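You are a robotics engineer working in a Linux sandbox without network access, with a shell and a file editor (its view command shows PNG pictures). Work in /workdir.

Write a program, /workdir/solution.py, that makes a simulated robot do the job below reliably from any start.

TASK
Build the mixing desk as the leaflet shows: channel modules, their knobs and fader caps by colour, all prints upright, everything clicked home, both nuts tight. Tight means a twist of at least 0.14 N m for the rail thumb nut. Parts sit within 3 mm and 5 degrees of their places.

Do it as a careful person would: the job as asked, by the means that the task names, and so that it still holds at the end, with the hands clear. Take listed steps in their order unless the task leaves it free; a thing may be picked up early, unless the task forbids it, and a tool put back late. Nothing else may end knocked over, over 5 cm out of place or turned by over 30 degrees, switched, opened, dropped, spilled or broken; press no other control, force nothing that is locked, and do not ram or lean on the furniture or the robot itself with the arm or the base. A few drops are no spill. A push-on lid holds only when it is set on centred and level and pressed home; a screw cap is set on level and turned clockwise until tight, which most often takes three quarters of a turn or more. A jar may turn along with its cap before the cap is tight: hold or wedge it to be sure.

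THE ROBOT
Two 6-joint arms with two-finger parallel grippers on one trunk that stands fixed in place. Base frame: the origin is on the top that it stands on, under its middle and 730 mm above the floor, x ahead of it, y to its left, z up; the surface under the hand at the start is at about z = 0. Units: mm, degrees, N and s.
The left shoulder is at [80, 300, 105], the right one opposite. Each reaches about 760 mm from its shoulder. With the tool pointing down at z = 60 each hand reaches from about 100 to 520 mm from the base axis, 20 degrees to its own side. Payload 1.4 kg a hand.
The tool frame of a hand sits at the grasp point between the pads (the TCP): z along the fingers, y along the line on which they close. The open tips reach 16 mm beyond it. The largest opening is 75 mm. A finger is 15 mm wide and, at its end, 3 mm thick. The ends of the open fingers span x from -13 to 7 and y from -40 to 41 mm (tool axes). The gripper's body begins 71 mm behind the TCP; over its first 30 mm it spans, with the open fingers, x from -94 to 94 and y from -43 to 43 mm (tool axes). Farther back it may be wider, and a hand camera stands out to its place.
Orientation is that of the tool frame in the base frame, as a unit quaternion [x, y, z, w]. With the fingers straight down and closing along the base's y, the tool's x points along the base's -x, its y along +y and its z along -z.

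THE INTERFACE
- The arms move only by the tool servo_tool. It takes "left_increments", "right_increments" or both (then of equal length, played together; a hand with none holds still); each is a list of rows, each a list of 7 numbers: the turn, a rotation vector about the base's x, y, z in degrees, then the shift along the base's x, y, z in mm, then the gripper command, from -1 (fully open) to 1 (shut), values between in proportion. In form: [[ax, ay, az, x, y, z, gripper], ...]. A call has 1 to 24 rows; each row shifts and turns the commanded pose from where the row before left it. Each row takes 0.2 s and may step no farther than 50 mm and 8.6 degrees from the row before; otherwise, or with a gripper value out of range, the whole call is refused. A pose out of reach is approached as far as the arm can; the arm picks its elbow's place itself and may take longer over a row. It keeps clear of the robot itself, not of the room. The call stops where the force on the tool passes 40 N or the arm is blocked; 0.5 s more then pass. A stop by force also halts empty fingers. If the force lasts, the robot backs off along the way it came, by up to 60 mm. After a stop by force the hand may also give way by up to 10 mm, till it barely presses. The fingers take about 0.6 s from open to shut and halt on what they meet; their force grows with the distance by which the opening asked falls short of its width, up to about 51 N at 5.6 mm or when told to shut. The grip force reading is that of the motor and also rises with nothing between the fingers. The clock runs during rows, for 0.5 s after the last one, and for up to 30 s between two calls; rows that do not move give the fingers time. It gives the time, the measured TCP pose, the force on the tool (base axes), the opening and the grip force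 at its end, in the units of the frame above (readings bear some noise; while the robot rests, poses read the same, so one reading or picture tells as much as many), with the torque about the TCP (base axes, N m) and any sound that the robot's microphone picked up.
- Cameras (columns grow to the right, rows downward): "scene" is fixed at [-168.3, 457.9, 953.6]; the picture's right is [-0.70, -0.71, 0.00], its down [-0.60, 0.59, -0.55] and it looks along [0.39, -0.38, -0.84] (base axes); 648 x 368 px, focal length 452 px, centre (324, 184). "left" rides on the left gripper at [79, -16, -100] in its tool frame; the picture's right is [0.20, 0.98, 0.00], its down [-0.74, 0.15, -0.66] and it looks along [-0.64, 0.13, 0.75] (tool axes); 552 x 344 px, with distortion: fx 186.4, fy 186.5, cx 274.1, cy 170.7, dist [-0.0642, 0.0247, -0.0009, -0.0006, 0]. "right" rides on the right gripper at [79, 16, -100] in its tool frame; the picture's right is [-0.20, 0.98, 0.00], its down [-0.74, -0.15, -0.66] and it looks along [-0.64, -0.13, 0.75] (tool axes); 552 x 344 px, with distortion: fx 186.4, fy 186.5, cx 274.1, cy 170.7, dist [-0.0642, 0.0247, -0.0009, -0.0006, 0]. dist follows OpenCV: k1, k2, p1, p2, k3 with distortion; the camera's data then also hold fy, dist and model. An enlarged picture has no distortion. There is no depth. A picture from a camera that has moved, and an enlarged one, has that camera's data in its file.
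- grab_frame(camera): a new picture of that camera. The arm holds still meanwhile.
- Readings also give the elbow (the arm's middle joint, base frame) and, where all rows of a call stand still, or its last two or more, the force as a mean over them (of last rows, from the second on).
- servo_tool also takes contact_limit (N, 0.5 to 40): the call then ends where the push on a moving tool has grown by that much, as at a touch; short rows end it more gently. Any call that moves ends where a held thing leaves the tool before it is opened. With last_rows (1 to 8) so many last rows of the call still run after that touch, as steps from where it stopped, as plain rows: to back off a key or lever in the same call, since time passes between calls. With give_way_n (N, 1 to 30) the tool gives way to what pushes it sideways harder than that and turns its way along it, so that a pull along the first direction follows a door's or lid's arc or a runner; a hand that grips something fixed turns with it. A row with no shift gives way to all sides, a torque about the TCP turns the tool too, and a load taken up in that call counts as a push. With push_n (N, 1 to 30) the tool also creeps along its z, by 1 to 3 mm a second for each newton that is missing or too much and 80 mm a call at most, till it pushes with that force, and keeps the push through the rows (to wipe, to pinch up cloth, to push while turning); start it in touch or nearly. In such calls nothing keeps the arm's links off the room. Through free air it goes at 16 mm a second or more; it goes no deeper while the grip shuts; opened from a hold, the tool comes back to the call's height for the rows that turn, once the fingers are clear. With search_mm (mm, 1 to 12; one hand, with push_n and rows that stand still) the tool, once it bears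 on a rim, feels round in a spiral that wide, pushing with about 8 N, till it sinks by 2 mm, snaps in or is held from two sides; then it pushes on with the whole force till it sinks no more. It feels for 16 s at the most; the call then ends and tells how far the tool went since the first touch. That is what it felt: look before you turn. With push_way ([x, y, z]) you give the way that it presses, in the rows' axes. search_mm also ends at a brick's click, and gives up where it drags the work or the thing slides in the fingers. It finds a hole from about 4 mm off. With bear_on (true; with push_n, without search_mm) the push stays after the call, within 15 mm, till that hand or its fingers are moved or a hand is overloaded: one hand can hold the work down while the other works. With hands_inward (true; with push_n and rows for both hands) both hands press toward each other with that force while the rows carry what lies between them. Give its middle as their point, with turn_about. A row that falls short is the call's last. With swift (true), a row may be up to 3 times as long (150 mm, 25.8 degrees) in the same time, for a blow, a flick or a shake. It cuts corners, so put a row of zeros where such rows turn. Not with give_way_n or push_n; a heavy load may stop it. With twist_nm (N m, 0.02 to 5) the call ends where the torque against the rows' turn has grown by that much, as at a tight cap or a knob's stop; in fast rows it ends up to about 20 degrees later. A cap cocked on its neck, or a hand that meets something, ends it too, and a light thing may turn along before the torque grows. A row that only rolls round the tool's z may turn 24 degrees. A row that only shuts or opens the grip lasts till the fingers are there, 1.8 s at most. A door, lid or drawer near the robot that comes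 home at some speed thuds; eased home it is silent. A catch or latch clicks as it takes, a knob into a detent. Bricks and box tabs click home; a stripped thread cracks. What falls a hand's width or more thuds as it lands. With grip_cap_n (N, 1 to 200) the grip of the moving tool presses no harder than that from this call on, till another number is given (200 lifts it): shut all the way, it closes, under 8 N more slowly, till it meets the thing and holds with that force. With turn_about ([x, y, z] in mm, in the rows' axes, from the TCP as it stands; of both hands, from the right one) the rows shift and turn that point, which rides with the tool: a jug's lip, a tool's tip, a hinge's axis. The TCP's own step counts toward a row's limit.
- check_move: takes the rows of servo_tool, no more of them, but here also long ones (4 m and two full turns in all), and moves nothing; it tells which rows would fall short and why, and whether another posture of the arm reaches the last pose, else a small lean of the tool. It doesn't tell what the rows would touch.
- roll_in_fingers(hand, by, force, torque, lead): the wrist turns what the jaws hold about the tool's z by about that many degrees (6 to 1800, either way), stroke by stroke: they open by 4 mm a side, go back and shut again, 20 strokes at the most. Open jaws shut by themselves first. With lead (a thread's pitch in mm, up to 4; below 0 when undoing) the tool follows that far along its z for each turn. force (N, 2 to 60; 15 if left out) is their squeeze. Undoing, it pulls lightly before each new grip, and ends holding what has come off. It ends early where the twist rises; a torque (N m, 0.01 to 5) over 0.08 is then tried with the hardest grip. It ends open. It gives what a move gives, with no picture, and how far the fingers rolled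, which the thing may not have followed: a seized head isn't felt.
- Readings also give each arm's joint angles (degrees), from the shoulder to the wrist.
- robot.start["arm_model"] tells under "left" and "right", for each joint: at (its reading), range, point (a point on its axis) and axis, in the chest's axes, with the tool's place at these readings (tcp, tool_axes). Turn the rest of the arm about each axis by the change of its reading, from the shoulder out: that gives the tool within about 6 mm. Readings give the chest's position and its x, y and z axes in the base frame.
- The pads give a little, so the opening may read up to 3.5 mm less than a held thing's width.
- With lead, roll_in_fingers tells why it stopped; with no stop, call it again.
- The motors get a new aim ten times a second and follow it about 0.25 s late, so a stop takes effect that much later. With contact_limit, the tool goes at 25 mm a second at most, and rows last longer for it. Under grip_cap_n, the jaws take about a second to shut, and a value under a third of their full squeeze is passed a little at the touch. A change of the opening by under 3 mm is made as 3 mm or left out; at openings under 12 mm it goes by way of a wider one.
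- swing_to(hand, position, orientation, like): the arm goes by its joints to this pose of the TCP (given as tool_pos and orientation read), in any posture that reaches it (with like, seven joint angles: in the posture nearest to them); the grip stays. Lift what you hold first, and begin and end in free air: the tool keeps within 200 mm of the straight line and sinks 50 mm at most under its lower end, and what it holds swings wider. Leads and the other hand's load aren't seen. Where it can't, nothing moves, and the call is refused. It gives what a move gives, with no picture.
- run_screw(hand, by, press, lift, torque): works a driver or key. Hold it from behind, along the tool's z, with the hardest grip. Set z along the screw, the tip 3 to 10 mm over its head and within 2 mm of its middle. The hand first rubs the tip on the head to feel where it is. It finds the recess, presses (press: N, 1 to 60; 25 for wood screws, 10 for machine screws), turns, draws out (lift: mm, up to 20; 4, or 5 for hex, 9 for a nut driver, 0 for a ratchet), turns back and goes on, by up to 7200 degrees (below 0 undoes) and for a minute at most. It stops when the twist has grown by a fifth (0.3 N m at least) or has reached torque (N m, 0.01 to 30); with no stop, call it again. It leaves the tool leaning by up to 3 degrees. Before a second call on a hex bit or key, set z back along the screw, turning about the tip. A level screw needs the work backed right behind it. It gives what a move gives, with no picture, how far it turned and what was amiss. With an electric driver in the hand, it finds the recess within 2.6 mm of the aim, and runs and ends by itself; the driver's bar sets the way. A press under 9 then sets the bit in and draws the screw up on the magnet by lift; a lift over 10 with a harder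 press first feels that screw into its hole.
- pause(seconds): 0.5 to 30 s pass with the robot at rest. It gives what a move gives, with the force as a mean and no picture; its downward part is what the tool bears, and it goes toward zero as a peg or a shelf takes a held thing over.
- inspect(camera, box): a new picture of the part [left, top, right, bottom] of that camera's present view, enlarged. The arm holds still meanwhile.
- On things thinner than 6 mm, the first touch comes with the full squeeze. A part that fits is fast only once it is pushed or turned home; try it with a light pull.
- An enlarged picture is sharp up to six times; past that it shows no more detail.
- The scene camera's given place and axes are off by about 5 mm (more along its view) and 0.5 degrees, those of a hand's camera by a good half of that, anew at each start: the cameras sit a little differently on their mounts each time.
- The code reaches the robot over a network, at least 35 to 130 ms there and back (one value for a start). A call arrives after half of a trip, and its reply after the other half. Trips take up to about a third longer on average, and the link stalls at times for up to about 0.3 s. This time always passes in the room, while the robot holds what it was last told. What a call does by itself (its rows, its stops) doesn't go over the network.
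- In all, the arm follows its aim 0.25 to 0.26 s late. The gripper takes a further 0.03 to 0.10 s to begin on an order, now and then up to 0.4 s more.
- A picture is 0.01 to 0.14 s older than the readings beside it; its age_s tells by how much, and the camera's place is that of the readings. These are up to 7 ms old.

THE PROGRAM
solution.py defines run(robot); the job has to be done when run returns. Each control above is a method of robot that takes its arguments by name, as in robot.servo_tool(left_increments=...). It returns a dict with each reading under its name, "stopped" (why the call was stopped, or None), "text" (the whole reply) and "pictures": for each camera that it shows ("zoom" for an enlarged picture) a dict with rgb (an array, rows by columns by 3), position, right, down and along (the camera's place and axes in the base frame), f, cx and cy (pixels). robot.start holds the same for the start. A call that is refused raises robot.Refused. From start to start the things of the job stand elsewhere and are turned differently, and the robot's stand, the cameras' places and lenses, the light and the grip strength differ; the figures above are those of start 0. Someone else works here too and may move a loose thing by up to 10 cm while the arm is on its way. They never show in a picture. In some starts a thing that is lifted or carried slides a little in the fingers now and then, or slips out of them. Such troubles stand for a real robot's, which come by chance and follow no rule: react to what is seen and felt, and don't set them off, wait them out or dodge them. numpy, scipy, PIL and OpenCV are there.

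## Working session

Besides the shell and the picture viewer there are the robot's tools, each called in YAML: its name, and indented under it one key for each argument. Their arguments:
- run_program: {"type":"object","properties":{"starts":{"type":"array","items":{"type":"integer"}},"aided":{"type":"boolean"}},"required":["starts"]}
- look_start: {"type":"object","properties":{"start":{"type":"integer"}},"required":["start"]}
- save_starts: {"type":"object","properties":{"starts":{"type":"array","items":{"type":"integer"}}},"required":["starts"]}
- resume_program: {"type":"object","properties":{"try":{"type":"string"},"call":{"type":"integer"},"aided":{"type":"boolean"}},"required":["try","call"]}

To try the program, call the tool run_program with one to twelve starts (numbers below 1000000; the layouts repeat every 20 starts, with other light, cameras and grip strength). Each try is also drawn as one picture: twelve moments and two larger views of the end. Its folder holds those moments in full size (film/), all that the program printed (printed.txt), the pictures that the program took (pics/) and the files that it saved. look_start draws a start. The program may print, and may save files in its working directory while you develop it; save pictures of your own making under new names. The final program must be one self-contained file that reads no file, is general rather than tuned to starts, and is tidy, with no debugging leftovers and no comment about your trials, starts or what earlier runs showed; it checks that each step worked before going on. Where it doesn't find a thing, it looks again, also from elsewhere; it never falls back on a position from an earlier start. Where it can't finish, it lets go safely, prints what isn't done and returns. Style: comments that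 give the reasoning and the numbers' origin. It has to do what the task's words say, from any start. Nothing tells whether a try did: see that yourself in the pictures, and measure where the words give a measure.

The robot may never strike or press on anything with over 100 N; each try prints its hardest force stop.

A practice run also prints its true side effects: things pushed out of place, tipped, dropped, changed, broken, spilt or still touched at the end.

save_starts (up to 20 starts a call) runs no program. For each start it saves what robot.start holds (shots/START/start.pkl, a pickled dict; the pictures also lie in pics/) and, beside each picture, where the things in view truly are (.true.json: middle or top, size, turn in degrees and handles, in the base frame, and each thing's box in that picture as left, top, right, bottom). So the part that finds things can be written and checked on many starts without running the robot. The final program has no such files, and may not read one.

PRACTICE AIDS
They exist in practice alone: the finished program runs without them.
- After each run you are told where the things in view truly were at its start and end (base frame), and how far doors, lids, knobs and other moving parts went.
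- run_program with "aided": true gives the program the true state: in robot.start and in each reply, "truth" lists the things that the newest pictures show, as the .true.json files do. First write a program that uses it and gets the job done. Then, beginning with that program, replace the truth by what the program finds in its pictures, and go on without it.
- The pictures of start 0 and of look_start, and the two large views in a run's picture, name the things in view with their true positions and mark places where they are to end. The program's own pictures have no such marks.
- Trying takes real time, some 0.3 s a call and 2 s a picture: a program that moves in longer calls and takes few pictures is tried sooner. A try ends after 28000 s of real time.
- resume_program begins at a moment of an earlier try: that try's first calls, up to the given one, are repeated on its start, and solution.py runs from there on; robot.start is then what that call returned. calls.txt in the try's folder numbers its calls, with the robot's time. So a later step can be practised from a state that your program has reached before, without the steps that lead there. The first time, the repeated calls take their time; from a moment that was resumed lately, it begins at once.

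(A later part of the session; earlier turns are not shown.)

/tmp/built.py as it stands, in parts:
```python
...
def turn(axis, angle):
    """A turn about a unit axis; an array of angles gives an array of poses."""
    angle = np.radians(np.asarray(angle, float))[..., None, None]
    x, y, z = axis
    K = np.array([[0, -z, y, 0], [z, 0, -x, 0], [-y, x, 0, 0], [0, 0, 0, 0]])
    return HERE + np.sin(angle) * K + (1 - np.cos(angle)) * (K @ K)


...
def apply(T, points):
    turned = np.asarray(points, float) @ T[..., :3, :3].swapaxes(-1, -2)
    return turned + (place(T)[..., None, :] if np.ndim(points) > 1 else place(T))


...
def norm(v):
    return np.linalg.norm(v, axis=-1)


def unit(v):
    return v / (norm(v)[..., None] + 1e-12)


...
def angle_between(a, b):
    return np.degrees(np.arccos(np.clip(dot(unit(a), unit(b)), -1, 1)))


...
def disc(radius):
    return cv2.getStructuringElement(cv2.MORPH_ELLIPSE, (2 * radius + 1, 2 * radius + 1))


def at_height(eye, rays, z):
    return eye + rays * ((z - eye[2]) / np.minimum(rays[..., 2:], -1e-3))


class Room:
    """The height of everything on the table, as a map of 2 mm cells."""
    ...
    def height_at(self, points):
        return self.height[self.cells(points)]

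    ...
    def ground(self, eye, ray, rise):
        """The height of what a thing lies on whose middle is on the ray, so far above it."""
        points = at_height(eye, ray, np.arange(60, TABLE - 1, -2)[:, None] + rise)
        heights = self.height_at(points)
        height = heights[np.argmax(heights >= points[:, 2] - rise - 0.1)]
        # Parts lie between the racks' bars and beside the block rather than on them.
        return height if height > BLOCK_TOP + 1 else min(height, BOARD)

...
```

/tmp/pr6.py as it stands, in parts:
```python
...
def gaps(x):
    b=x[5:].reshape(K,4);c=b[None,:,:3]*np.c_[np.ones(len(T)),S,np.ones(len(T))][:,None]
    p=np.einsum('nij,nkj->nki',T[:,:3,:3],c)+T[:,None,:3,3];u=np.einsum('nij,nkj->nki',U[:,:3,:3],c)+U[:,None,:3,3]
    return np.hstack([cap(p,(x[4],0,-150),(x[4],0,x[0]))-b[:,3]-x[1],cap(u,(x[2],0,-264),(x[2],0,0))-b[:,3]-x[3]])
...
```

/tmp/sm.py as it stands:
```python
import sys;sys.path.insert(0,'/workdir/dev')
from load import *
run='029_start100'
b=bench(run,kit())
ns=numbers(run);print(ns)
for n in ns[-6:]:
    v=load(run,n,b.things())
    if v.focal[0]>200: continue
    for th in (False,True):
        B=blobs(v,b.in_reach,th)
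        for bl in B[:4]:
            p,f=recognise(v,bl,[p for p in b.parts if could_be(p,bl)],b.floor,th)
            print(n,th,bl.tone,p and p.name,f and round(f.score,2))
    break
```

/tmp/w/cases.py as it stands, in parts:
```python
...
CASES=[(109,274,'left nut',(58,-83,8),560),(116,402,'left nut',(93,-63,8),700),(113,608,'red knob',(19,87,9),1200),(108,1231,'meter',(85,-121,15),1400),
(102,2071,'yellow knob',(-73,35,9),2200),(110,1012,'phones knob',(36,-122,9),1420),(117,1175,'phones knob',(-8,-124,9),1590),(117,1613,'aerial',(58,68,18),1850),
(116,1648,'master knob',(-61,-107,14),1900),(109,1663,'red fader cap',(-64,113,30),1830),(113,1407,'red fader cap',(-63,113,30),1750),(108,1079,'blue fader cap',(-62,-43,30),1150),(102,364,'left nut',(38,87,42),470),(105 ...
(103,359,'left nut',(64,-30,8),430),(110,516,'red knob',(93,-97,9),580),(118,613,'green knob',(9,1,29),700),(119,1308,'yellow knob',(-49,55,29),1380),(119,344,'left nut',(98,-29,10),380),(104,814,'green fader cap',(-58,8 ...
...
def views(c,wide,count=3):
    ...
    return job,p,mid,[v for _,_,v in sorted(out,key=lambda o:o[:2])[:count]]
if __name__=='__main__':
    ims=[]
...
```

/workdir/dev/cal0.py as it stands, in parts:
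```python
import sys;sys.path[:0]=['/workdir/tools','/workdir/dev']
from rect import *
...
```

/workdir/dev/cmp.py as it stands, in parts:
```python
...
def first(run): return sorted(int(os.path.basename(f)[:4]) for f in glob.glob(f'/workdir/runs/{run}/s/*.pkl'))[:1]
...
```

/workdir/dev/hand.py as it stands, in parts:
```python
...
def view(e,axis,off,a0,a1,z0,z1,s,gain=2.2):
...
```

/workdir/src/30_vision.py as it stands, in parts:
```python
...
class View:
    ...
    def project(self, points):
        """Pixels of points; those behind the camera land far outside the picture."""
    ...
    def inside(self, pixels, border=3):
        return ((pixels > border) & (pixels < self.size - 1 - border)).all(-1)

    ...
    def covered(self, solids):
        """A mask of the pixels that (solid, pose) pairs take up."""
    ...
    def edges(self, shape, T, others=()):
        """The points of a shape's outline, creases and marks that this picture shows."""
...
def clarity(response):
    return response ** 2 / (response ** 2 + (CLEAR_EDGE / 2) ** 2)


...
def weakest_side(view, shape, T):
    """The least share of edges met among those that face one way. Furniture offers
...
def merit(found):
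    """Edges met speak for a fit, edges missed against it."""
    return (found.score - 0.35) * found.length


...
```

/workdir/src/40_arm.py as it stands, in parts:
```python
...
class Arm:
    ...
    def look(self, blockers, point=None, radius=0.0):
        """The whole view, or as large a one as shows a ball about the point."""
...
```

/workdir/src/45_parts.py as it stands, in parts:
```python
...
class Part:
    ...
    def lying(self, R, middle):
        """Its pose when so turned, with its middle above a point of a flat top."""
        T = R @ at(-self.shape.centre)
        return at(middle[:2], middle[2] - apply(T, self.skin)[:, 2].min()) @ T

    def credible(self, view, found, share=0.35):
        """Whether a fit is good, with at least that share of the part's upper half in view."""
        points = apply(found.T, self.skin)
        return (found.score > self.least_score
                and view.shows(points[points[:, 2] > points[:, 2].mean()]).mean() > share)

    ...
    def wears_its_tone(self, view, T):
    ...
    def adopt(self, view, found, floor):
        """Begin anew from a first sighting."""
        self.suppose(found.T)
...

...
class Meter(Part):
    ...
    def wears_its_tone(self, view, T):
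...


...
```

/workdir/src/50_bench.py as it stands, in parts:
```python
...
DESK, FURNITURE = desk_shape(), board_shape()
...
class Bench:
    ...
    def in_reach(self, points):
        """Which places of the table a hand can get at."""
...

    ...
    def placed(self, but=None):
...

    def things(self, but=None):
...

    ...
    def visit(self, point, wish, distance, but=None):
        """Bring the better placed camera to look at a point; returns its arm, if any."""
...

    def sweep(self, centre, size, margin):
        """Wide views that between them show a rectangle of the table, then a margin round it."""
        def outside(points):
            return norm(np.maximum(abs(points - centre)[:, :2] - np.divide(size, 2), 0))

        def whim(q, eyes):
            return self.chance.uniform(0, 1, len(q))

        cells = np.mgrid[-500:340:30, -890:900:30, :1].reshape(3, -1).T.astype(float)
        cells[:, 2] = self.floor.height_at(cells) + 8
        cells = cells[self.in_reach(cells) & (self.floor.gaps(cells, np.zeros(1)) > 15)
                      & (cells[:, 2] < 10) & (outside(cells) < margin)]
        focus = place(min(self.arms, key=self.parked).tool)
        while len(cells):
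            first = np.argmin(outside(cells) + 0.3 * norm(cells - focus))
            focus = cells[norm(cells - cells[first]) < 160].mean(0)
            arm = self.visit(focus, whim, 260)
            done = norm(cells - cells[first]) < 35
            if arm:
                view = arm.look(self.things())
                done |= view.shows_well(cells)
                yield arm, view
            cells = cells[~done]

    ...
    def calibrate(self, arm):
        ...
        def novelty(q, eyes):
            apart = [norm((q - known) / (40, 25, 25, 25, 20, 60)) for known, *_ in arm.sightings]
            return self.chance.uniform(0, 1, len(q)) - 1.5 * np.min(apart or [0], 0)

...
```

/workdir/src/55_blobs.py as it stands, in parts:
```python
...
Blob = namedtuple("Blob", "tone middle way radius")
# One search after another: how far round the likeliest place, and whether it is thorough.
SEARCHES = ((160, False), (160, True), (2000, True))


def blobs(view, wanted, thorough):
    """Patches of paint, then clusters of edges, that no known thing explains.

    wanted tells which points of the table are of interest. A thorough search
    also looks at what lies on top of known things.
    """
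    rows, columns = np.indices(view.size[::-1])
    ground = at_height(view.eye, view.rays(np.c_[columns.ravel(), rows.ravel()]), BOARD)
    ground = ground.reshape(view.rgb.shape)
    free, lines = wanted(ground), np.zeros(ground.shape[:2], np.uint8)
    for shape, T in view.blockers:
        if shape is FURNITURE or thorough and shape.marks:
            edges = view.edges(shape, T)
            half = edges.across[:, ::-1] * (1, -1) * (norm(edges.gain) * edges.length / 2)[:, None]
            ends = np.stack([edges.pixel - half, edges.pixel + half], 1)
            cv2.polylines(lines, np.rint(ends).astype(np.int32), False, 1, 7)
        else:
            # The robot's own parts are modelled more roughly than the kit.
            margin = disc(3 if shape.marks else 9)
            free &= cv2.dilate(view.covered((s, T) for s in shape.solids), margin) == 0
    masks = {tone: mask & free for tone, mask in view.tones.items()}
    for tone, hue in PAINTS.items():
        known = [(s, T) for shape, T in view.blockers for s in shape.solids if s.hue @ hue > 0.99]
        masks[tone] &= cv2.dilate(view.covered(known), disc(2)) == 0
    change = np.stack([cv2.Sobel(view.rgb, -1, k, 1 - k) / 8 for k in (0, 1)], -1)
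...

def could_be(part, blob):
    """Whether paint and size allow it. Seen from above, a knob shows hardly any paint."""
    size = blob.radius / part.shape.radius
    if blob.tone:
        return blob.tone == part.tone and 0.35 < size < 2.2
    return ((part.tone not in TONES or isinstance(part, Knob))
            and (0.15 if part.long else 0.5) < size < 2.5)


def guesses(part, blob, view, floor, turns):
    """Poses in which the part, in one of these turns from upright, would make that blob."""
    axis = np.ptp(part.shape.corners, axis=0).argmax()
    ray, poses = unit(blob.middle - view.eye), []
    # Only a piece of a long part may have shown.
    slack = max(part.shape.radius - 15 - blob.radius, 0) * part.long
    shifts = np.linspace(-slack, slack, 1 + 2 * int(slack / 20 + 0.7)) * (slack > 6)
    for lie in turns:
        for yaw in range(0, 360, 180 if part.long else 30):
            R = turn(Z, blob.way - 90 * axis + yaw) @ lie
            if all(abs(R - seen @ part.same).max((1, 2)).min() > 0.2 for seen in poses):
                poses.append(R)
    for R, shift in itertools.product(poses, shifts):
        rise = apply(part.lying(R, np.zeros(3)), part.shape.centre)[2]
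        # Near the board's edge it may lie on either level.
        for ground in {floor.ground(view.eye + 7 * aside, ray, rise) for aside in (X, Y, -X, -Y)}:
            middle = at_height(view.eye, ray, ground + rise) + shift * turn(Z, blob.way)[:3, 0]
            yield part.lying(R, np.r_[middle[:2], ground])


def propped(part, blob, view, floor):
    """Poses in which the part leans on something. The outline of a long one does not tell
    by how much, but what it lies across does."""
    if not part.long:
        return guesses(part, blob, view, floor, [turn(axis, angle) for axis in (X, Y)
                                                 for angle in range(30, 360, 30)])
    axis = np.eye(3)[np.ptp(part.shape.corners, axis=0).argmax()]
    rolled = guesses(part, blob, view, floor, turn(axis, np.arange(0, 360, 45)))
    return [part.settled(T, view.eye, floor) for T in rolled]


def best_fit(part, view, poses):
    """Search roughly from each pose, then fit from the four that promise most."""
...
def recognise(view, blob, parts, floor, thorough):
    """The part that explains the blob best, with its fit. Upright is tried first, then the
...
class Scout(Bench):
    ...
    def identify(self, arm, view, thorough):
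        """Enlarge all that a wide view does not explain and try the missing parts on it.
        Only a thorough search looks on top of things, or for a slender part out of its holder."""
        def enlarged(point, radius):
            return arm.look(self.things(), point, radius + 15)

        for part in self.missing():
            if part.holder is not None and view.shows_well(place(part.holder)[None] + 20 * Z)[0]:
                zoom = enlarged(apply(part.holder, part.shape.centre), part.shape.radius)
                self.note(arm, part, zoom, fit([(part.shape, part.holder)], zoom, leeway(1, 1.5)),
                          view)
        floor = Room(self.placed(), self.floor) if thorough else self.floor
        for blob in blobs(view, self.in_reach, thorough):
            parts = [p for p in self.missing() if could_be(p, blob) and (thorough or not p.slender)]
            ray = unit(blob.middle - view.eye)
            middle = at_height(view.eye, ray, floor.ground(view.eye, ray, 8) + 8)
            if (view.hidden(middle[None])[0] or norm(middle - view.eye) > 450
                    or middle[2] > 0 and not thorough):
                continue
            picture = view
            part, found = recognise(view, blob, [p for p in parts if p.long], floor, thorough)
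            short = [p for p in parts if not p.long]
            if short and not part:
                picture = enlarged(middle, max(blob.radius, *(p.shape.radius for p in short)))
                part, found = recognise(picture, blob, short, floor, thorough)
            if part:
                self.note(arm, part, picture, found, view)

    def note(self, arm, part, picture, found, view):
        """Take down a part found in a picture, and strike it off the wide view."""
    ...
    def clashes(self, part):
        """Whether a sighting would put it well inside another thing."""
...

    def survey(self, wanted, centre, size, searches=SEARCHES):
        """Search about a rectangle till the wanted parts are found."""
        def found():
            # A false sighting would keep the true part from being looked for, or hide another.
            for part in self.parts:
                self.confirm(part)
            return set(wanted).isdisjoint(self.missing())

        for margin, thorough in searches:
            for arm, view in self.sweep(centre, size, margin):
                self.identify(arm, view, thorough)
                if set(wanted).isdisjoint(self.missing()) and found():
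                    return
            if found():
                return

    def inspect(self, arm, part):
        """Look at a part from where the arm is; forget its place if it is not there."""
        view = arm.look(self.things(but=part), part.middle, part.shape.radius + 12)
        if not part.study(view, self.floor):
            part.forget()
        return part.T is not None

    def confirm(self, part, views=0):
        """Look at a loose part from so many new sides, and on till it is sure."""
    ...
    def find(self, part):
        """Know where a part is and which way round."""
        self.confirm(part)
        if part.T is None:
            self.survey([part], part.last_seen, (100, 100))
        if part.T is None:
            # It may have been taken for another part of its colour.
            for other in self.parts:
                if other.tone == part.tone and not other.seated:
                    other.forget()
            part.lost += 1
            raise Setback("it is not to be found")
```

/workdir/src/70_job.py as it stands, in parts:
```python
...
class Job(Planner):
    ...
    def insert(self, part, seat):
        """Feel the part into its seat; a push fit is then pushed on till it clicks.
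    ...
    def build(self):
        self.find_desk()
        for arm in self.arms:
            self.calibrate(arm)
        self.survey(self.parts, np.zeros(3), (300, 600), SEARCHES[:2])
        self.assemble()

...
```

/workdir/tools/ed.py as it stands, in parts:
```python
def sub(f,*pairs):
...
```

View /workdir/view/a.png

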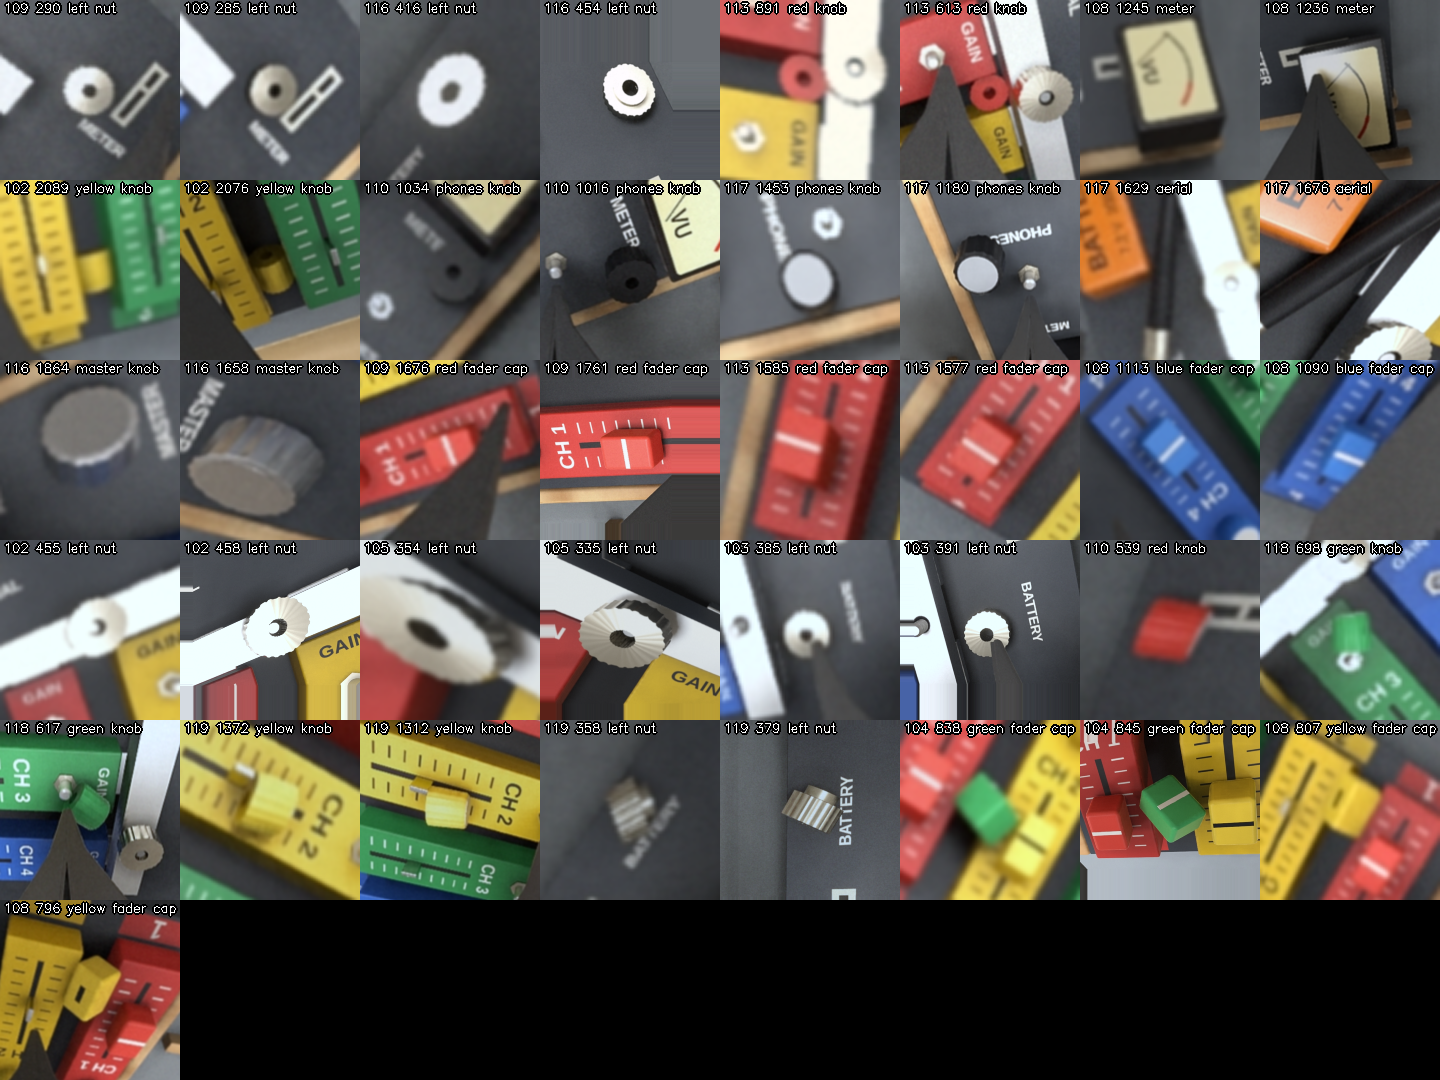

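```bash
cat > /tmp/w/scan.py <<'E'
from cases import *
def known_lines(view,width):
    lines=np.zeros((12,*view.size[::-1]),np.uint8)
    for shape,T in view.blockers:
        e=view.edges(shape,T)
        half = e.across[:, ::-1] * (1, -1) * (norm(e.gain) * e.length / 2)[:, None]
        ends = np.rint(np.stack([e.pixel - half, e.pixel + half], 1)).astype(np.int32)
        way=np.rint(np.arctan2(e.across[:,1],e.across[:,0])/np.pi*12).astype(int)
        for k in range(12):
            cv2.polylines(lines[k], ends[(way-k+1)%12<3], False, 1, width)
    return lines
def scan(view,part,floor,centre,reach,count=6,CELL=32):
    scale=view.focal[0]/norm(centre-view.eye)
    level=cv2.GaussianBlur(view.rgb.mean(-1),(0,0),3)+20
    dx,dy=(cv2.Sobel(view.rgb,-1,1-k,k)/8/level[...,None] for k in (0,1))
    lines=known_lines(view,1+2*round(1.2*scale))
    ways=np.arange(12)*np.pi/12
    maps=[]
    for a,l in zip(ways,lines):
        across=norm(dx*np.cos(a)+dy*np.sin(a))/1.5;along=norm(dy*np.cos(a)-dx*np.sin(a))/1.5
        m=clarity(np.maximum(across-1.0*along,0)).astype(np.float32)
        m=cv2.GaussianBlur(cv2.dilate(m,disc(max(round(0.6*scale),0))),(0,0),0.5+0.3*scale)
        # chance
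        m=m-cv2.GaussianBlur(m,(0,0),8*scale)
        m[l>0]=np.minimum(m[l>0],0.15)
        maps.append(m)
    maps=np.array(maps)
    hand=view.covered((s,T) for shape,T in view.blockers[-2:] for s in shape.solids)
    maps[:,cv2.dilate(hand,disc(4))>0]=0
    turns=[]
    for lie in part.rests:
        for yaw in range(0,360,15 if part.long or part.slender else 30):
            R=turn(Z,yaw)@lie
            if all(abs(R - seen @ part.same).max((1, 2)).min() > 0.2 for seen in turns): turns.append(R)
    bare=copy.copy(view);bare.blockers=[]
    cells=centre*(1,1,0)+CELL*np.mgrid[-8:9,-8:9,:1].reshape(3,-1).T;cells=cells[norm(cells-centre*(1,1,0))<reach]
    cells[:,2]=np.minimum(floor.height_at(cells),MODULE_HEIGHT)
    cells=cells[view.inside(view.project(cells))&(angle_between(view.eye-cells,Z)<55)]
    offsets=1.3*np.mgrid[-14:15,-14:15,:1].reshape(3,-1).T
    out=[]
    lies=[part.lying(R,np.zeros(3)) for R in turns]
    for cell in cells:
        best=(-9,)
        for T in lies:
            T=at(cell)@T;e=bare.edges(part.shape,T);mid=apply(T,part.shape.centre)
            if len(e.pixel)<12: continue
            k=slice(None,None,1+len(e.pixel)//80)
            way=np.rint(np.arctan2(e.across[k,1],e.across[k,0])/np.pi*12).astype(int)%12
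            px=np.clip(np.rint(e.pixel[k]+(view.project(mid+offsets)-view.project(mid))[:,None]).astype(int),0,view.size-1)
            w=(e.weight*e.length)
            worth=maps[way,px[...,1],px[...,0]]@w[k]/w[k].sum()*np.sqrt(w.sum())
            if worth.max()>best[0]: best=(worth.max(),at(offsets[worth.argmax()])@T)
        if len(best)>1: out.append(best)
    out.sort(key=lambda o:-o[0]);keep=[]
    for w,T in out:
        if all(norm(view.project(apply(T,part.shape.centre))-view.project(apply(P,part.shape.centre)))>8*scale for _,P in keep): keep.append((w,T))
    return keep,len(cells),len(turns)
if __name__=='__main__':
  for c in CASES[int(sys.argv[1])::2]:
    job,p,mid,W=views(c,True,2);res=[]
    for v in W:
        t=time.time();keep,nc,nt=scan(v,p,Room(job.placed(),job.floor),p.last_seen,190)
        sc=v.focal[0]/norm(mid-v.eye)
        d=[norm(v.project(apply(T,p.shape.centre))-v.project(mid))/sc for w,T in keep]
        hit=[i for i,x in enumerate(d) if x<12]
        res.append(f'{v.n} rank {hit[:1]} {keep[hit[0]][0] if hit else 0:.1f}/{keep[0][0]:.1f}/{keep[min(5,len(keep)-1)][0]:.1f} {nc}x{nt} {time.time()-t:.0f}s')
    print(c[:3],' | '.join(res),flush=True)
E
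cd /tmp/w; export OMP_NUM_THREADS=1 OPENBLAS_NUM_THREADS=1; time (timeout 280 python scan.py 0 > o0 2>&1 & timeout 280 python scan.py 1 > o1 2>&1; wait); cat o0 o1
```

```text
(109, 274, 'left nut') 290 rank [0] 5.3/5.3/2.9 37x14 1s | 398 rank [0] 6.6/6.6/2.0 9x14 0s
(113, 608, 'red knob') 891 rank [0] 5.0/5.0/3.5 71x14 2s | 633 rank [10] 2.8/3.8/3.1 49x14 1s
(102, 2071, 'yellow knob') 2089 rank [1] 4.3/4.9/3.7 84x14 2s | 2091 rank [4] 3.3/4.5/2.8 34x14 1s
(117, 1175, 'phones knob') 1453 rank [0] 7.1/7.1/2.9 68x14 1s | 1203 rank [0] 7.0/7.0/3.7 73x14 2s
(116, 1648, 'master knob') 1864 rank [] 0.0/4.4/2.2 75x14 2s | 1676 rank [1] 3.8/3.9/2.7 93x14 2s
(113, 1407, 'red fader cap') 1585 rank [4] 3.3/4.7/3.3 81x36 4s | 1580 rank [10] 2.8/3.7/2.9 109x36 6s
(102, 364, 'left nut') 455 rank [0] 4.3/4.3/3.1 77x14 2s | 377 rank [2] 3.6/4.0/3.4 71x14 2s
(103, 359, 'left nut') 385 rank [2] 3.5/4.3/3.3 70x14 2s | 373 rank [0] 6.5/6.5/3.0 79x14 2s
(118, 613, 'green knob') 698 rank [11] 3.0/3.9/3.5 109x14 3s | 626 rank [] 0.0/3.7/2.8 53x14 1s
(119, 344, 'left nut') 358 rank [5] 3.2/3.6/3.2 108x14 3s | 373 rank [1] 3.3/3.4/2.7 86x14 2s
(108, 792, 'yellow fader cap') 807 rank [2] 3.4/4.3/3.1 96x36 6s | 813 rank [] 0.0/4.2/3.0 96x36 6s
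(116, 402, 'left nut') 416 rank [0] 5.4/5.4/3.2 108x14 3s | 429 rank [0] 6.8/6.8/2.4 18x14 1s
(108, 1231, 'meter') 1245 rank [0] 9.4/9.4/5.3 80x96 14s | 1334 rank [9] 5.3/8.1/5.5 109x96 19s
(110, 1012, 'phones knob') 1034 rank [1] 3.9/4.2/3.3 87x14 2s | 1225 rank [1] 3.6/4.1/3.2 75x14 2s
(117, 1613, 'aerial') 1629 rank [17] 3.2/5.6/3.9 107x25 6s | 1674 rank [] 0.0/5.4/3.7 80x25 4s
(109, 1663, 'red fader cap') 1676 rank [] 0.0/3.6/3.1 107x36 6s | 1755 rank [] 0.0/3.6/3.1 104x36 6s
(108, 1079, 'blue fader cap') 1113 rank [4] 3.6/4.2/3.5 89x36 5s | 1093 rank [0] 3.9/3.9/3.3 64x36 4s
(105, 303, 'left nut') 354 rank [3] 3.4/4.7/3.2 49x14 1s | 331 rank [3] 4.0/4.6/3.4 71x14 2s
(110, 516, 'red knob') 539 rank [] 0.0/4.1/2.8 89x14 3s | 541 rank [] 0.0/4.0/2.6 97x14 3s
(119, 1308, 'yellow knob') 1372 rank [15] 2.8/4.2/3.3 73x14 2s | 1336 rank [4] 3.2/4.6/3.0 109x14 3s
(104, 814, 'green fader cap') 838 rank [5] 3.5/4.2/3.5 97x36 6s | 834 rank [3] 3.5/4.1/3.3 101x36 6s
real	1m42.173s
user	2m38.463s
sys	0m0.416s
```

```bash
cat > /tmp/w/rec.py <<'E'
from scan import *
import core
for c in CASES[int(sys.argv[1])::2]:
    job,p,mid,W=views(c,False,3);res=[];floor=Room(job.placed(),job.floor)
    for v in W:
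        t=time.time();keep,nc,nt=scan(v,p,floor,mid,90)
        sc=v.focal[0]/norm(mid-v.eye)
        d=[norm(v.project(apply(T,p.shape.centre))-v.project(mid))/sc for w,T in keep]
        hit=[i for i,x in enumerate(d) if x<(25 if p.slender else 12)]
        r=f'{v.n} {sc:.1f}px rank {hit[:1]}'
        if hit:
            T=keep[hit[0]][1];m=apply(T,p.shape.centre);axis=np.ptp(p.shape.corners,axis=0).argmax()
            b=Blob(p.tone if p.tone in TONES else None,at_height(v.eye,m-v.eye,BOARD),np.degrees(np.arctan2(T[1,axis],T[0,axis])),p.shape.radius)
            q,f=recognise(v,b,[p],floor,True)
            if q:
                p.T=None;p.adopt(v,f,job.floor);r+=f' OK {f.score:.2f} off {(apply(f.T,p.shape.centre)-mid).round()} t{angle_between(f.T[:3,2],Z):.0f} '+('noadopt' if p.T is None else 'clash' if job.clashes(p) else '');p.T=None
            else:
                f=best_fit(p,v,[*guesses(p,b,v,floor,p.rests)]);r+=f' NO {f.score:.2f} t{angle_between(f.T[:3,2],Z):.0f} cred {p.credible(v,f,.7)} tone {p.wears_its_tone(v,f.T)} side {weakest_side(v,p.shape,f.T):.2f}' if f else ' none'
        res.append(r)
    print(c[:3],'\n     '.join(['']+res),flush=True)
E
cd /tmp/w; export OMP_NUM_THREADS=1 OPENBLAS_NUM_THREADS=1; time (timeout 280 python rec.py 0 > o0 2>&1 & timeout 280 python rec.py 1 > o1 2>&1; wait); cat o0 o1
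```

```text
(109, 274, 'left nut') 
     285 0.8px rank [0] OK 0.90 off [ 1. -1.  1.] t13 
(113, 608, 'red knob') 
     613 1.6px rank [1] OK 0.67 off [-2.  6. 21.] t24 
     913 4.4px rank [1] OK 0.69 off [-1. -2. 14.] t172 
     888 0.8px rank [0] OK 0.72 off [-3. -5. 24.] t26 
(102, 2071, 'yellow knob') 
     2076 1.5px rank [0] OK 0.82 off [ 1. -1.  2.] t86 
     2098 4.0px rank [0] OK 0.69 off [-0. -0.  2.] t90 
     2110 4.0px rank [0] OK 0.62 off [ 1. -0.  3.] t108 noadopt
(117, 1175, 'phones knob') 
     1180 2.0px rank [0] OK 0.82 off [-3. -4.  0.] t0 
     1456 3.6px rank [0] OK 0.85 off [-2. -5.  0.] t1 
     1230 4.2px rank [0] OK 0.77 off [-2. -4. -1.] t1 
(116, 1648, 'master knob') 
     1658 0.9px rank [0] OK 0.88 off [-0. -7.  3.] t34 
     1690 3.3px rank []
     1691 3.5px rank [1] OK 0.83 off [-2. -7.  4.] t36 
(113, 1407, 'red fader cap') 
     1577 0.9px rank [5] OK 0.83 off [2. 0. 7.] t5 
     1595 4.2px rank [0] OK 0.72 off [ 1.  1. -1.] t1 
     1600 4.3px rank [0] OK 0.73 off [ 0.  1. -1.] t3 
(102, 364, 'left nut') 
     458 5.1px rank [1] NO 0.54 t8 cred False tone True side 0.78
     392 5.1px rank [0] OK 0.82 off [0. 2. 3.] t1 
     393 5.2px rank []
(103, 359, 'left nut') 
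     391 4.7px rank [0] OK 0.76 off [-2. -1.  1.] t9 
     392 4.7px rank [0] OK 0.79 off [-2. -1.  1.] t10 
     370 0.8px rank [0] OK 0.90 off [-1.  0. -0.] t4 
(118, 613, 'green knob') 
     617 1.9px rank [3] OK 0.70 off [-1.  9. 14.] t25 noadopt
     623 0.9px rank [0] OK 0.68 off [-3.  1.  1.] t114 
     651 4.5px rank [0] NO 0.61 t88 cred False tone True side 0.81
(119, 344, 'left nut') 
     379 4.0px rank [0] OK 0.86 off [-1.  1.  1.] t90 
(108, 792, 'yellow fader cap') 
     796 2.0px rank []
     815 4.3px rank [1] OK 0.69 off [-5.  2.  6.] t139 
     802 0.8px rank [3] OK 0.73 off [ 3. -3.  9.] t132 
(116, 402, 'left nut') 
     454 3.6px rank [0] OK 0.72 off [-1. -1. -1.] t179 
     693 0.7px rank [0] OK 0.88 off [-2.  0.  1.] t17 
(108, 1231, 'meter') 
     1236 1.9px rank [1] NO 0.78 t24 cred False tone True side 0.72
(110, 1012, 'phones knob') 
     1016 1.9px rank [0] OK 0.88 off [-1. -2. -0.] t180 
     1075 4.3px rank [0] NO 0.65 t178 cred True tone False side 0.65
     1222 0.7px rank [0] OK 0.92 off [-1. -3. -1.] t180 
(117, 1613, 'aerial') 
     1676 1.9px rank [1] OK 0.63 off [14.  8. 18.] t148 
     1624 0.8px rank [5] OK 0.69 off [ 12.  10. -13.] t91 
     1644 1.6px rank [0] OK 0.67 off [  9. -29.  39.] t150 
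(109, 1663, 'red fader cap') 
     1761 4.7px rank [0] OK 0.76 off [-2. -1. -0.] t4 
     1704 4.7px rank [0] OK 0.74 off [-1. -1. -1.] t4 
     1797 2.9px rank []
(108, 1079, 'blue fader cap') 
     1090 0.9px rank []
(105, 303, 'left nut') 
     335 4.7px rank [0] OK 0.81 off [-1. -0.  2.] t1 
     337 4.8px rank [0] OK 0.87 off [-1. -0.  2.] t1 
     313 0.9px rank [1] OK 0.64 off [ 1.  1. -2.] t11 noadopt
(110, 516, 'red knob') 
(119, 1308, 'yellow knob') 
     1312 1.9px rank [1] OK 0.78 off [-1.  1.  2.] t97 
     1318 0.9px rank []
(104, 814, 'green fader cap') 
     845 5.4px rank [2] NO 0.45 t173 cred False tone True side 0.57
     840 4.5px rank [4] OK 0.74 off [ 0.  1. -2.] t32 
     825 0.8px rank [0] OK 0.72 off [ 4. -8. 13.] t21 
real	0m38.475s
user	1m13.151s
sys	0m0.397s
```

```bash
cd /workdir; mkdir -p bak_038; cp -r src bak_038/; cat > /tmp/w/e1.py <<'E'
import sys;sys.path.insert(0,'/workdir/tools')
from ed import *
f='/workdir/src/55_blobs.py'
sub(f,
('''def blobs(view, wanted, thorough):
''','''def dashes(edges):
    """The ends, in pixels, of the short lines that points on edges stand for."""
    half = edges.across[:, ::-1] * (1, -1) * (norm(edges.gain) * edges.length / 2)[:, None]
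    return np.rint(np.stack([edges.pixel - half, edges.pixel + half], 1)).astype(np.int32)


def blobs(view, wanted, thorough):
'''),
('''            edges = view.edges(shape, T)
            half = edges.across[:, ::-1] * (1, -1) * (norm(edges.gain) * edges.length / 2)[:, None]
            ends = np.stack([edges.pixel - half, edges.pixel + half], 1)
            cv2.polylines(lines, np.rint(ends).astype(np.int32), False, 1, 7)
''','''            cv2.polylines(lines, dashes(view.edges(shape, T)), False, 1, 7)
'''),
('''def could_be(part, blob):
''','''def headings(edges):
    """Which of twelve ways, 15 degrees apart, each edge faces."""
    return np.rint(np.degrees(np.arctan2(*edges.across.T[::-1])) / 15).astype(int) % 12


def strange_edges(view, scale):
    """For each heading, a map of how much more clearly than its surroundings a pixel lies on
    such an edge. The edges of known things count little, and the robot's not at all."""
    level = 1.5 * (cv2.GaussianBlur(view.rgb.mean(-1), (0, 0), 3) + 20)
    dx, dy = (cv2.Sobel(view.rgb, -1, 1 - k, k) / 8 for k in (0, 1))
    known = [view.edges(shape, T) for shape, T in view.blockers]
    own = view.covered((s, T) for shape, T in view.blockers if not shape.marks
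                       and shape is not FURNITURE for s in shape.solids)
    maps = []
    for heading in range(12):
        x, y = turn(Z, 15 * heading)[:2, 0]
        clear = clarity(np.maximum(norm(x * dx + y * dy) - norm(x * dy - y * dx), 0) / level)
        clear = cv2.dilate(clear.astype(np.float32), disc(round(0.6 * scale)))
        clear = np.subtract(*(cv2.GaussianBlur(clear, (0, 0), blur)
                              for blur in (0.5 + 0.3 * scale, 8 * scale)))
        lines = np.zeros(clear.shape, np.uint8)
        for edges in known:
            alike = (headings(edges) - heading + 1) % 12 < 3
            cv2.polylines(lines, dashes(edges)[alike], False, 1, 1 + 2 * round(1.2 * scale))
        maps.append(np.where(lines, np.minimum(clear, 0.15), clear))
    return np.array(maps) * (cv2.dilate(own, disc(4)) == 0)


def distinct(part, lies, yaws):
    """Those of these lies, turned about the vertical, that differ from each other."""
    turns = []
    for lie, yaw in itertools.product(lies, yaws):
        R = turn(Z, yaw) @ lie
        if all(abs(R - seen @ part.same).max((1, 2)).min() > 0.2 for seen in turns):
            turns.append(R)
    return turns


def long_axis(part):
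    return np.ptp(part.shape.corners, axis=0).argmax()


def likenesses(view, part, floor, centre):
    """Blobs within 80 mm of a point where strange edges look most like the part, best first.

    Within a cell of 32 mm its outline hardly changes, so there it is only shifted about.
    """
    maps = strange_edges(view, view.focal[0] / norm(centre - view.eye))
    cells = centre + 32 * np.mgrid[-2:3, -2:3, :1].reshape(3, -1).T
    cells[:, 2] = np.minimum(floor.height_at(cells), MODULE_HEIGHT)
    shifts = 1.3 * np.mgrid[-14:15, -14:15, :1].reshape(3, -1).T
    turns = distinct(part, part.rests, range(0, 360, 15 if part.shape.radius > 40 else 30))
    bare, matches = copy.copy(view), []
    bare.blockers = []
    for cell, R in itertools.product(cells, turns):
        T = part.lying(R, cell)
        edges, middle = bare.edges(part.shape, T), apply(T, part.shape.centre)
        if len(edges.pixel) >= 12:
            length = edges.weight @ edges.length
            edges = Edges(*(column[::1 + len(edges.pixel) // 80] for column in edges))
            pixels = edges.pixel + (view.project(middle + shifts) - view.project(middle))[:, None]
            column, row = np.moveaxis(np.clip(np.rint(pixels).astype(int), 0, view.size - 1), -1, 0)
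            share = np.average(maps[headings(edges), row, column], 1, edges.weight * edges.length)
            # What chance gives shrinks with the root of the outline's length.
            matches.append((share.max() * length ** 0.5, middle + shifts[share.argmax()], R))
    found = []
    for _, middle, R in sorted(matches, key=lambda match: -match[0]):
        middle = at_height(view.eye, middle - view.eye, BOARD)
        if all(norm(middle - blob.middle) > 0.8 * part.shape.radius for blob in found):
            way = np.degrees(np.arctan2(*R[1::-1, long_axis(part)]))
            found.append(Blob(part.tone if part.tone in TONES else None, middle, way,
                              part.shape.radius))
    return found


def could_be(part, blob):
'''),
('''    axis = np.ptp(part.shape.corners, axis=0).argmax()
    ray, poses = unit(blob.middle - view.eye), []
''','''    ray = unit(blob.middle - view.eye)
    yaws = blob.way - 90 * long_axis(part) + np.arange(0, 360, 180 if part.long else 30)
'''),
('''    for lie in turns:
        for yaw in range(0, 360, 180 if part.long else 30):
            R = turn(Z, blob.way - 90 * axis + yaw) @ lie
            if all(abs(R - seen @ part.same).max((1, 2)).min() > 0.2 for seen in poses):
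                poses.append(R)
    for R, shift in itertools.product(poses, shifts):
''','''    for R, shift in itertools.product(distinct(part, turns, yaws), shifts):
'''),
('''    axis = np.eye(3)[np.ptp(part.shape.corners, axis=0).argmax()]
''','''    axis = np.eye(3)[long_axis(part)]
'''),
('''# One search after another: how far round the likeliest place, and whether it is thorough.
SEARCHES = ((160, False), (160, True), (2000, True))
''','''# Kinds of search: how far round the likeliest place, and whether it is thorough.
QUICK, THOROUGH, EVERYWHERE = (160, False), (160, True), (2000, True)
'''),
('''    def survey(self, wanted, centre, size, searches=SEARCHES):
''','''    def survey(self, wanted, centre, size, *searches):
'''),
('''    def inspect(self, arm, part):
''','''    def comb(self, part):
        """Look for its outline piece by piece: where it was last seen, then on the desk, where
        print and fitted parts break up its blob, and the more widely the longer it is lost."""
        spots = part.last_seen + 100 * np.mgrid[-4:5, -5:6, :1].reshape(3, -1).T
        spots[:, :2] += self.chance.uniform(-40, 40, 2) * (part.lost > 0)
        spots[:, 2] = self.floor.height_at(spots)
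        spots = spots[self.in_reach(spots) & (spots[:, 2] < 60)]
        off_desk = DESK.gaps(apply(inv(self.desk), spots * (1, 1, 0))) > 30
        order = np.argsort(norm((spots - part.last_seen)[:, :2]) * (1 + 2 * off_desk))
        floor = Room(self.placed(), self.floor)
        for spot in spots[order[:9 + 12 * part.lost]]:
            arm = self.visit(spot, self.at_random, 220)
            if not arm:
                continue
            view, sightings = arm.look(self.things(), spot, 80), []
            for blob in likenesses(view, part, floor, spot)[:3]:
                picture = view if part.long else arm.look(
                    self.things(), resting_place(blob, view, floor), part.shape.radius + 15)
                sightings.append((recognise(picture, blob, [part], floor, True)[1], picture))
            for found, picture in sorted((s for s in sightings if s[0]), key=lambda s: -merit(s[0])):
                self.note(arm, part, picture, found, view)
                self.confirm(part, 1)
                if part.T is not None:
                    return

    def inspect(self, arm, part):
'''),
('''            ray = unit(blob.middle - view.eye)
            middle = at_height(view.eye, ray, floor.ground(view.eye, ray, 8) + 8)
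''','''            middle = resting_place(blob, view, floor)
'''),
('''def could_be(part, blob):
''','''def resting_place(blob, view, floor):
    """About where the middle of a small part would be that makes the blob."""
    ray = unit(blob.middle - view.eye)
    return at_height(view.eye, ray, floor.ground(view.eye, ray, 8) + 8)


def could_be(part, blob):
'''),
('''        if part.T is None:
            self.survey([part], part.last_seen, (100, 100))
        if part.T is None:
            # It may have been taken for another part of its colour.
            for other in self.parts:
                if other.tone == part.tone and not other.seated:
''','''        if part.T is None:
            self.survey([part], part.last_seen, (100, 100), QUICK)
        if part.T is None:
            self.comb(part)
        if part.T is None:
            self.survey([part], part.last_seen, (100, 100), THOROUGH, EVERYWHERE)
        if part.T is None:
            # It may have been taken for another kind of part of its colour.
            for other in self.parts:
                if other.tone == part.tone and other.shape is not part.shape and not other.seated:
'''))
sub('/workdir/src/70_job.py',('(300, 600), SEARCHES[:2])','(300, 600), QUICK, THOROUGH)'))
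sub('/workdir/src/50_bench.py',
('''        def whim(q, eyes):
            return self.chance.uniform(0, 1, len(q))

''',''),
('self.visit(focus, whim, 260)','self.visit(focus, self.at_random, 260)'),
('''    def sweep(self, centre, size, margin):
''','''    def at_random(self, q, eyes):
        """A wish by which a second look at a place comes from another side."""
        return self.chance.uniform(0, 1, len(q))

    def sweep(self, centre, size, margin):
'''),
('return self.chance.uniform(0, 1, len(q)) - 1.5','return self.at_random(q, eyes) - 1.5'))
E
python /tmp/w/e1.py; awk 'length>100' src/*.py; grep -n "SEARCHES" -r src dev/*.py tools/*.py /tmp/sm.py; grep -n "def hand_shape" -B1 -A22 src/40_arm.py; grep -n "^UPPER_ARM" src/40_arm.py
cat > /tmp/w/rec2.py <<'E'
from cases import *
for c in CASES[int(sys.argv[1])::2]:
    job,p,mid,W=views(c,False,3);res=[];floor=Room(job.placed(),job.floor)
    for v in W:
        t=time.time();B=likenesses(v,p,floor,mid+(11,-9,0));sc=v.focal[0]/norm(mid-v.eye)
        d=[norm(v.project(b.middle)-v.project(mid))/sc for b in B]
        hit=[i for i,x in enumerate(d) if x<(25 if p.slender else 12)]
        r=f'{v.n} {sc:.1f}px {time.time()-t:.0f}s rank {hit[:1]}'
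        for i,b in enumerate(B[:3]):
            q,f=recognise(v,b,[p],floor,True)
            if q:
                p.T=None;p.adopt(v,f,job.floor);r+=f' #{i} {f.score:.2f} m{merit(f):.0f} off {(apply(f.T,p.shape.centre)-mid).round()} t{angle_between(f.T[:3,2],Z):.0f} '+('noadopt' if p.T is None else 'clash' if job.clashes(p) else '');p.T=None
        res.append(r)
    print(c[:3],'\n     '.join(['']+res),flush=True)
E
cd /tmp/w; export OMP_NUM_THREADS=1 OPENBLAS_NUM_THREADS=1; time (timeout 280 python rec2.py 0 > o0 2>&1 & timeout 280 python rec2.py 1 > o1 2>&1; wait); cat o0 o1
```

```text
            for found, picture in sorted((s for s in sightings if s[0]), key=lambda s: -merit(s[0])):
68-@functools.cache
69:def hand_shape(opening):
70-    """Fingers, body and drive in the tool frame."""
71-    # z, back edge, inner and outer face of a finger, from its tip to its root.
72-    levels = ((TIP, -4.9, 0, 2.5), (-9.6, -26.4, 0.6, 7.5), (-38, -51, 2.2, 19.6),
73-              (-49.3, -74, 2.9, 24.4), (-62, -96, 2, 27))
74-    rings = [[rectangle((back, 7), sorted(side * (opening / 2 + t) for t in faces), z)
75-              for side in (-1, 1)] for z, back, *faces in levels]
76-    solids = [Solid(root, tip) for tips, roots in zip(rings, rings[1:])
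77-              for tip, root in zip(tips, roots)]
78-    solids += [box((-97, 9), (-44, 44), (-88, -62)), drum((31, 31), (-166, -88), (-44, 0), 8)]
79-    return Shape(solids, pitch=50)
80-
81-
82-def balls(points, radius):
83-    return np.c_[points, np.full(len(points), radius)]
84-
85-
86-@functools.cache
87-def hand_balls(opening, sign):
88-    """The hand as rows of x, y, z and radius, densest at the fingertips."""
89-    solids = hand_shape(opening).solids
90-    camera = np.array([87, -18 * sign, -110])
91-    return np.vstack([balls(s.skin(4), 0) for s in solids[:2]]
16:UPPER_ARM = Shape([drum((37, 37), (-300, 40), sides=12)], pitch=400)
(109, 274, 'left nut') 
     285 0.8px 1s rank [0] #0 0.90 m60 off [ 1. -1.  1.] t13 
(113, 608, 'red knob') 
     613 1.6px 1s rank [1] #1 0.67 m41 off [-2.  6. 20.] t24 
     913 4.4px 1s rank [0] #0 0.76 m32 off [-1.  1. -2.] t177 
     888 0.8px 1s rank [0] #0 0.74 m52 off [-3. -4. 22.] t26 
(102, 2071, 'yellow knob') 
     2076 1.5px 1s rank [0] #0 0.67 m40 off [ 9. -1. 12.] t6 
     2098 4.0px 1s rank [0] #0 0.66 m33 off [-1. -0.  0.] t90 
     2110 4.0px 1s rank [0] #0 0.68 m35 off [-0. -0.  1.] t90 
(117, 1175, 'phones knob') 
     1180 2.0px 1s rank [0] #0 0.82 m81 off [-3. -4.  1.] t0 
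     1456 3.6px 1s rank [0] #0 0.83 m80 off [-2. -5.  0.] t1 
     1230 4.2px 1s rank [0] #0 0.78 m56 off [-2. -4. -0.] t1 
(116, 1648, 'master knob') 
     1658 0.9px 1s rank [1] #0 0.76 m35 off [-36.   5.  -2.] t78  #2 0.63 m24 off [-29. -19.  -1.] t65 
     1690 3.3px 1s rank [] #1 0.74 m56 off [ 1. -6. -1.] t34  #2 0.67 m44 off [  5. -14.   4.] t55 
     1691 3.5px 1s rank [] #0 0.83 m71 off [-2. -7.  4.] t36 
(113, 1407, 'red fader cap') 
     1577 0.9px 2s rank [6] #0 0.76 m24 off [ 82. -24. -18.] t85 noadopt
     1595 4.2px 1s rank [0] #0 0.73 m47 off [ 1.  1. -1.] t3 
     1600 4.3px 1s rank [2] #2 0.73 m47 off [0. 2. 0.] t3 
(102, 364, 'left nut') 
     458 5.1px 1s rank [7]
     392 5.1px 1s rank [0] #0 0.79 m52 off [-2.  2.  0.] t2 
     393 5.2px 1s rank [0] #0 0.74 m45 off [0. 2. 4.] t1 
(103, 359, 'left nut') 
     391 4.7px 1s rank [0] #0 0.75 m41 off [-0. -1.  2.] t5 
     392 4.7px 1s rank [0] #0 0.74 m40 off [-2. -2. -0.] t11 
     370 0.8px 1s rank [0] #0 0.89 m54 off [-1.  0.  1.] t4 
(118, 613, 'green knob') 
     617 1.9px 1s rank [2] #2 0.73 m34 off [-3.  8. 11.] t88 
     623 0.9px 1s rank [0] #0 0.70 m44 off [-4.  0. -3.] t91 
     651 4.5px 1s rank [0] #0 0.64 m25 off [-2. -3.  2.] t87 
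(119, 344, 'left nut') 
     379 4.0px 1s rank [0] #0 0.85 m52 off [-1.  1.  2.] t90  #2 0.79 m44 off [-1.  1.  1.] t93 
(108, 792, 'yellow fader cap') 
     796 2.0px 2s rank [6] #0 0.71 m34 off [-10.  -5.  13.] t62 
     815 4.3px 1s rank [0]
     802 0.8px 2s rank [1] #1 0.72 m43 off [ 3. -2.  8.] t133  #2 0.66 m37 off [ 29. -38.   4.] t12 
(116, 402, 'left nut') 
     454 3.6px 1s rank [0] #0 0.83 m49 off [-1. -0. -3.] t179  #1 0.76 m55 off [-1. -0. -2.] t180 
     693 0.7px 1s rank [0] #0 0.88 m64 off [-1.  0.  0.] t16  #1 0.87 m57 off [ 2. -0. -4.] t15 
(108, 1231, 'meter') 
     1236 1.9px 6s rank [2]
(110, 1012, 'phones knob') 
     1016 1.9px 1s rank [0] #0 0.88 m70 off [-1. -2.  0.] t180 
     1075 4.3px 1s rank [0]
     1222 0.7px 1s rank [0] #0 0.92 m56 off [-1. -3. -0.] t180 
(117, 1613, 'aerial') 
     1676 1.9px 1s rank [] #0 0.66 m75 off [  8.  10. -14.] t87 
     1624 0.8px 1s rank [2] #0 0.66 m65 off [-65.  13.   8.] t89 noadopt #2 0.67 m83 off [-1. -4. 18.] t153 
     1644 1.6px 2s rank [0] #0 0.73 m76 off [  8.  13. -13.] t81 
(109, 1663, 'red fader cap') 
     1761 4.7px 1s rank [0] #0 0.76 m51 off [-1. -1. -1.] t4 
     1704 4.7px 1s rank [0] #0 0.73 m47 off [-3. -1.  2.] t3 
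     1797 2.9px 1s rank [0] #0 0.86 m64 off [ 0.  3. -2.] t2  #2 0.64 m21 off [55. -6.  1.] t27 
(108, 1079, 'blue fader cap') 
     1090 0.9px 2s rank [27] #0 0.66 m39 off [-22.  14.  -3.] t24 
(105, 303, 'left nut') 
     335 4.7px 1s rank [0] #2 0.74 m45 off [-1. -0.  2.] t1 
     337 4.8px 1s rank [0] #0 0.85 m58 off [ 0. -0.  4.] t1 
     313 0.9px 1s rank [0] #0 0.62 m32 off [ 2.  4. -7.] t2 noadopt
(110, 516, 'red knob') 
(119, 1308, 'yellow knob') 
     1312 1.9px 1s rank [1] #1 0.78 m37 off [-1.  2.  3.] t94 
     1318 0.9px 1s rank [23]
(104, 814, 'green fader cap') 
     845 5.4px 2s rank [0] #0 0.66 m17 off [-16.  -2. -15.] t60 
     840 4.5px 1s rank [6]
     825 0.8px 2s rank [5]
real	1m41.063s
user	3m10.819s
sys	0m0.627s
```

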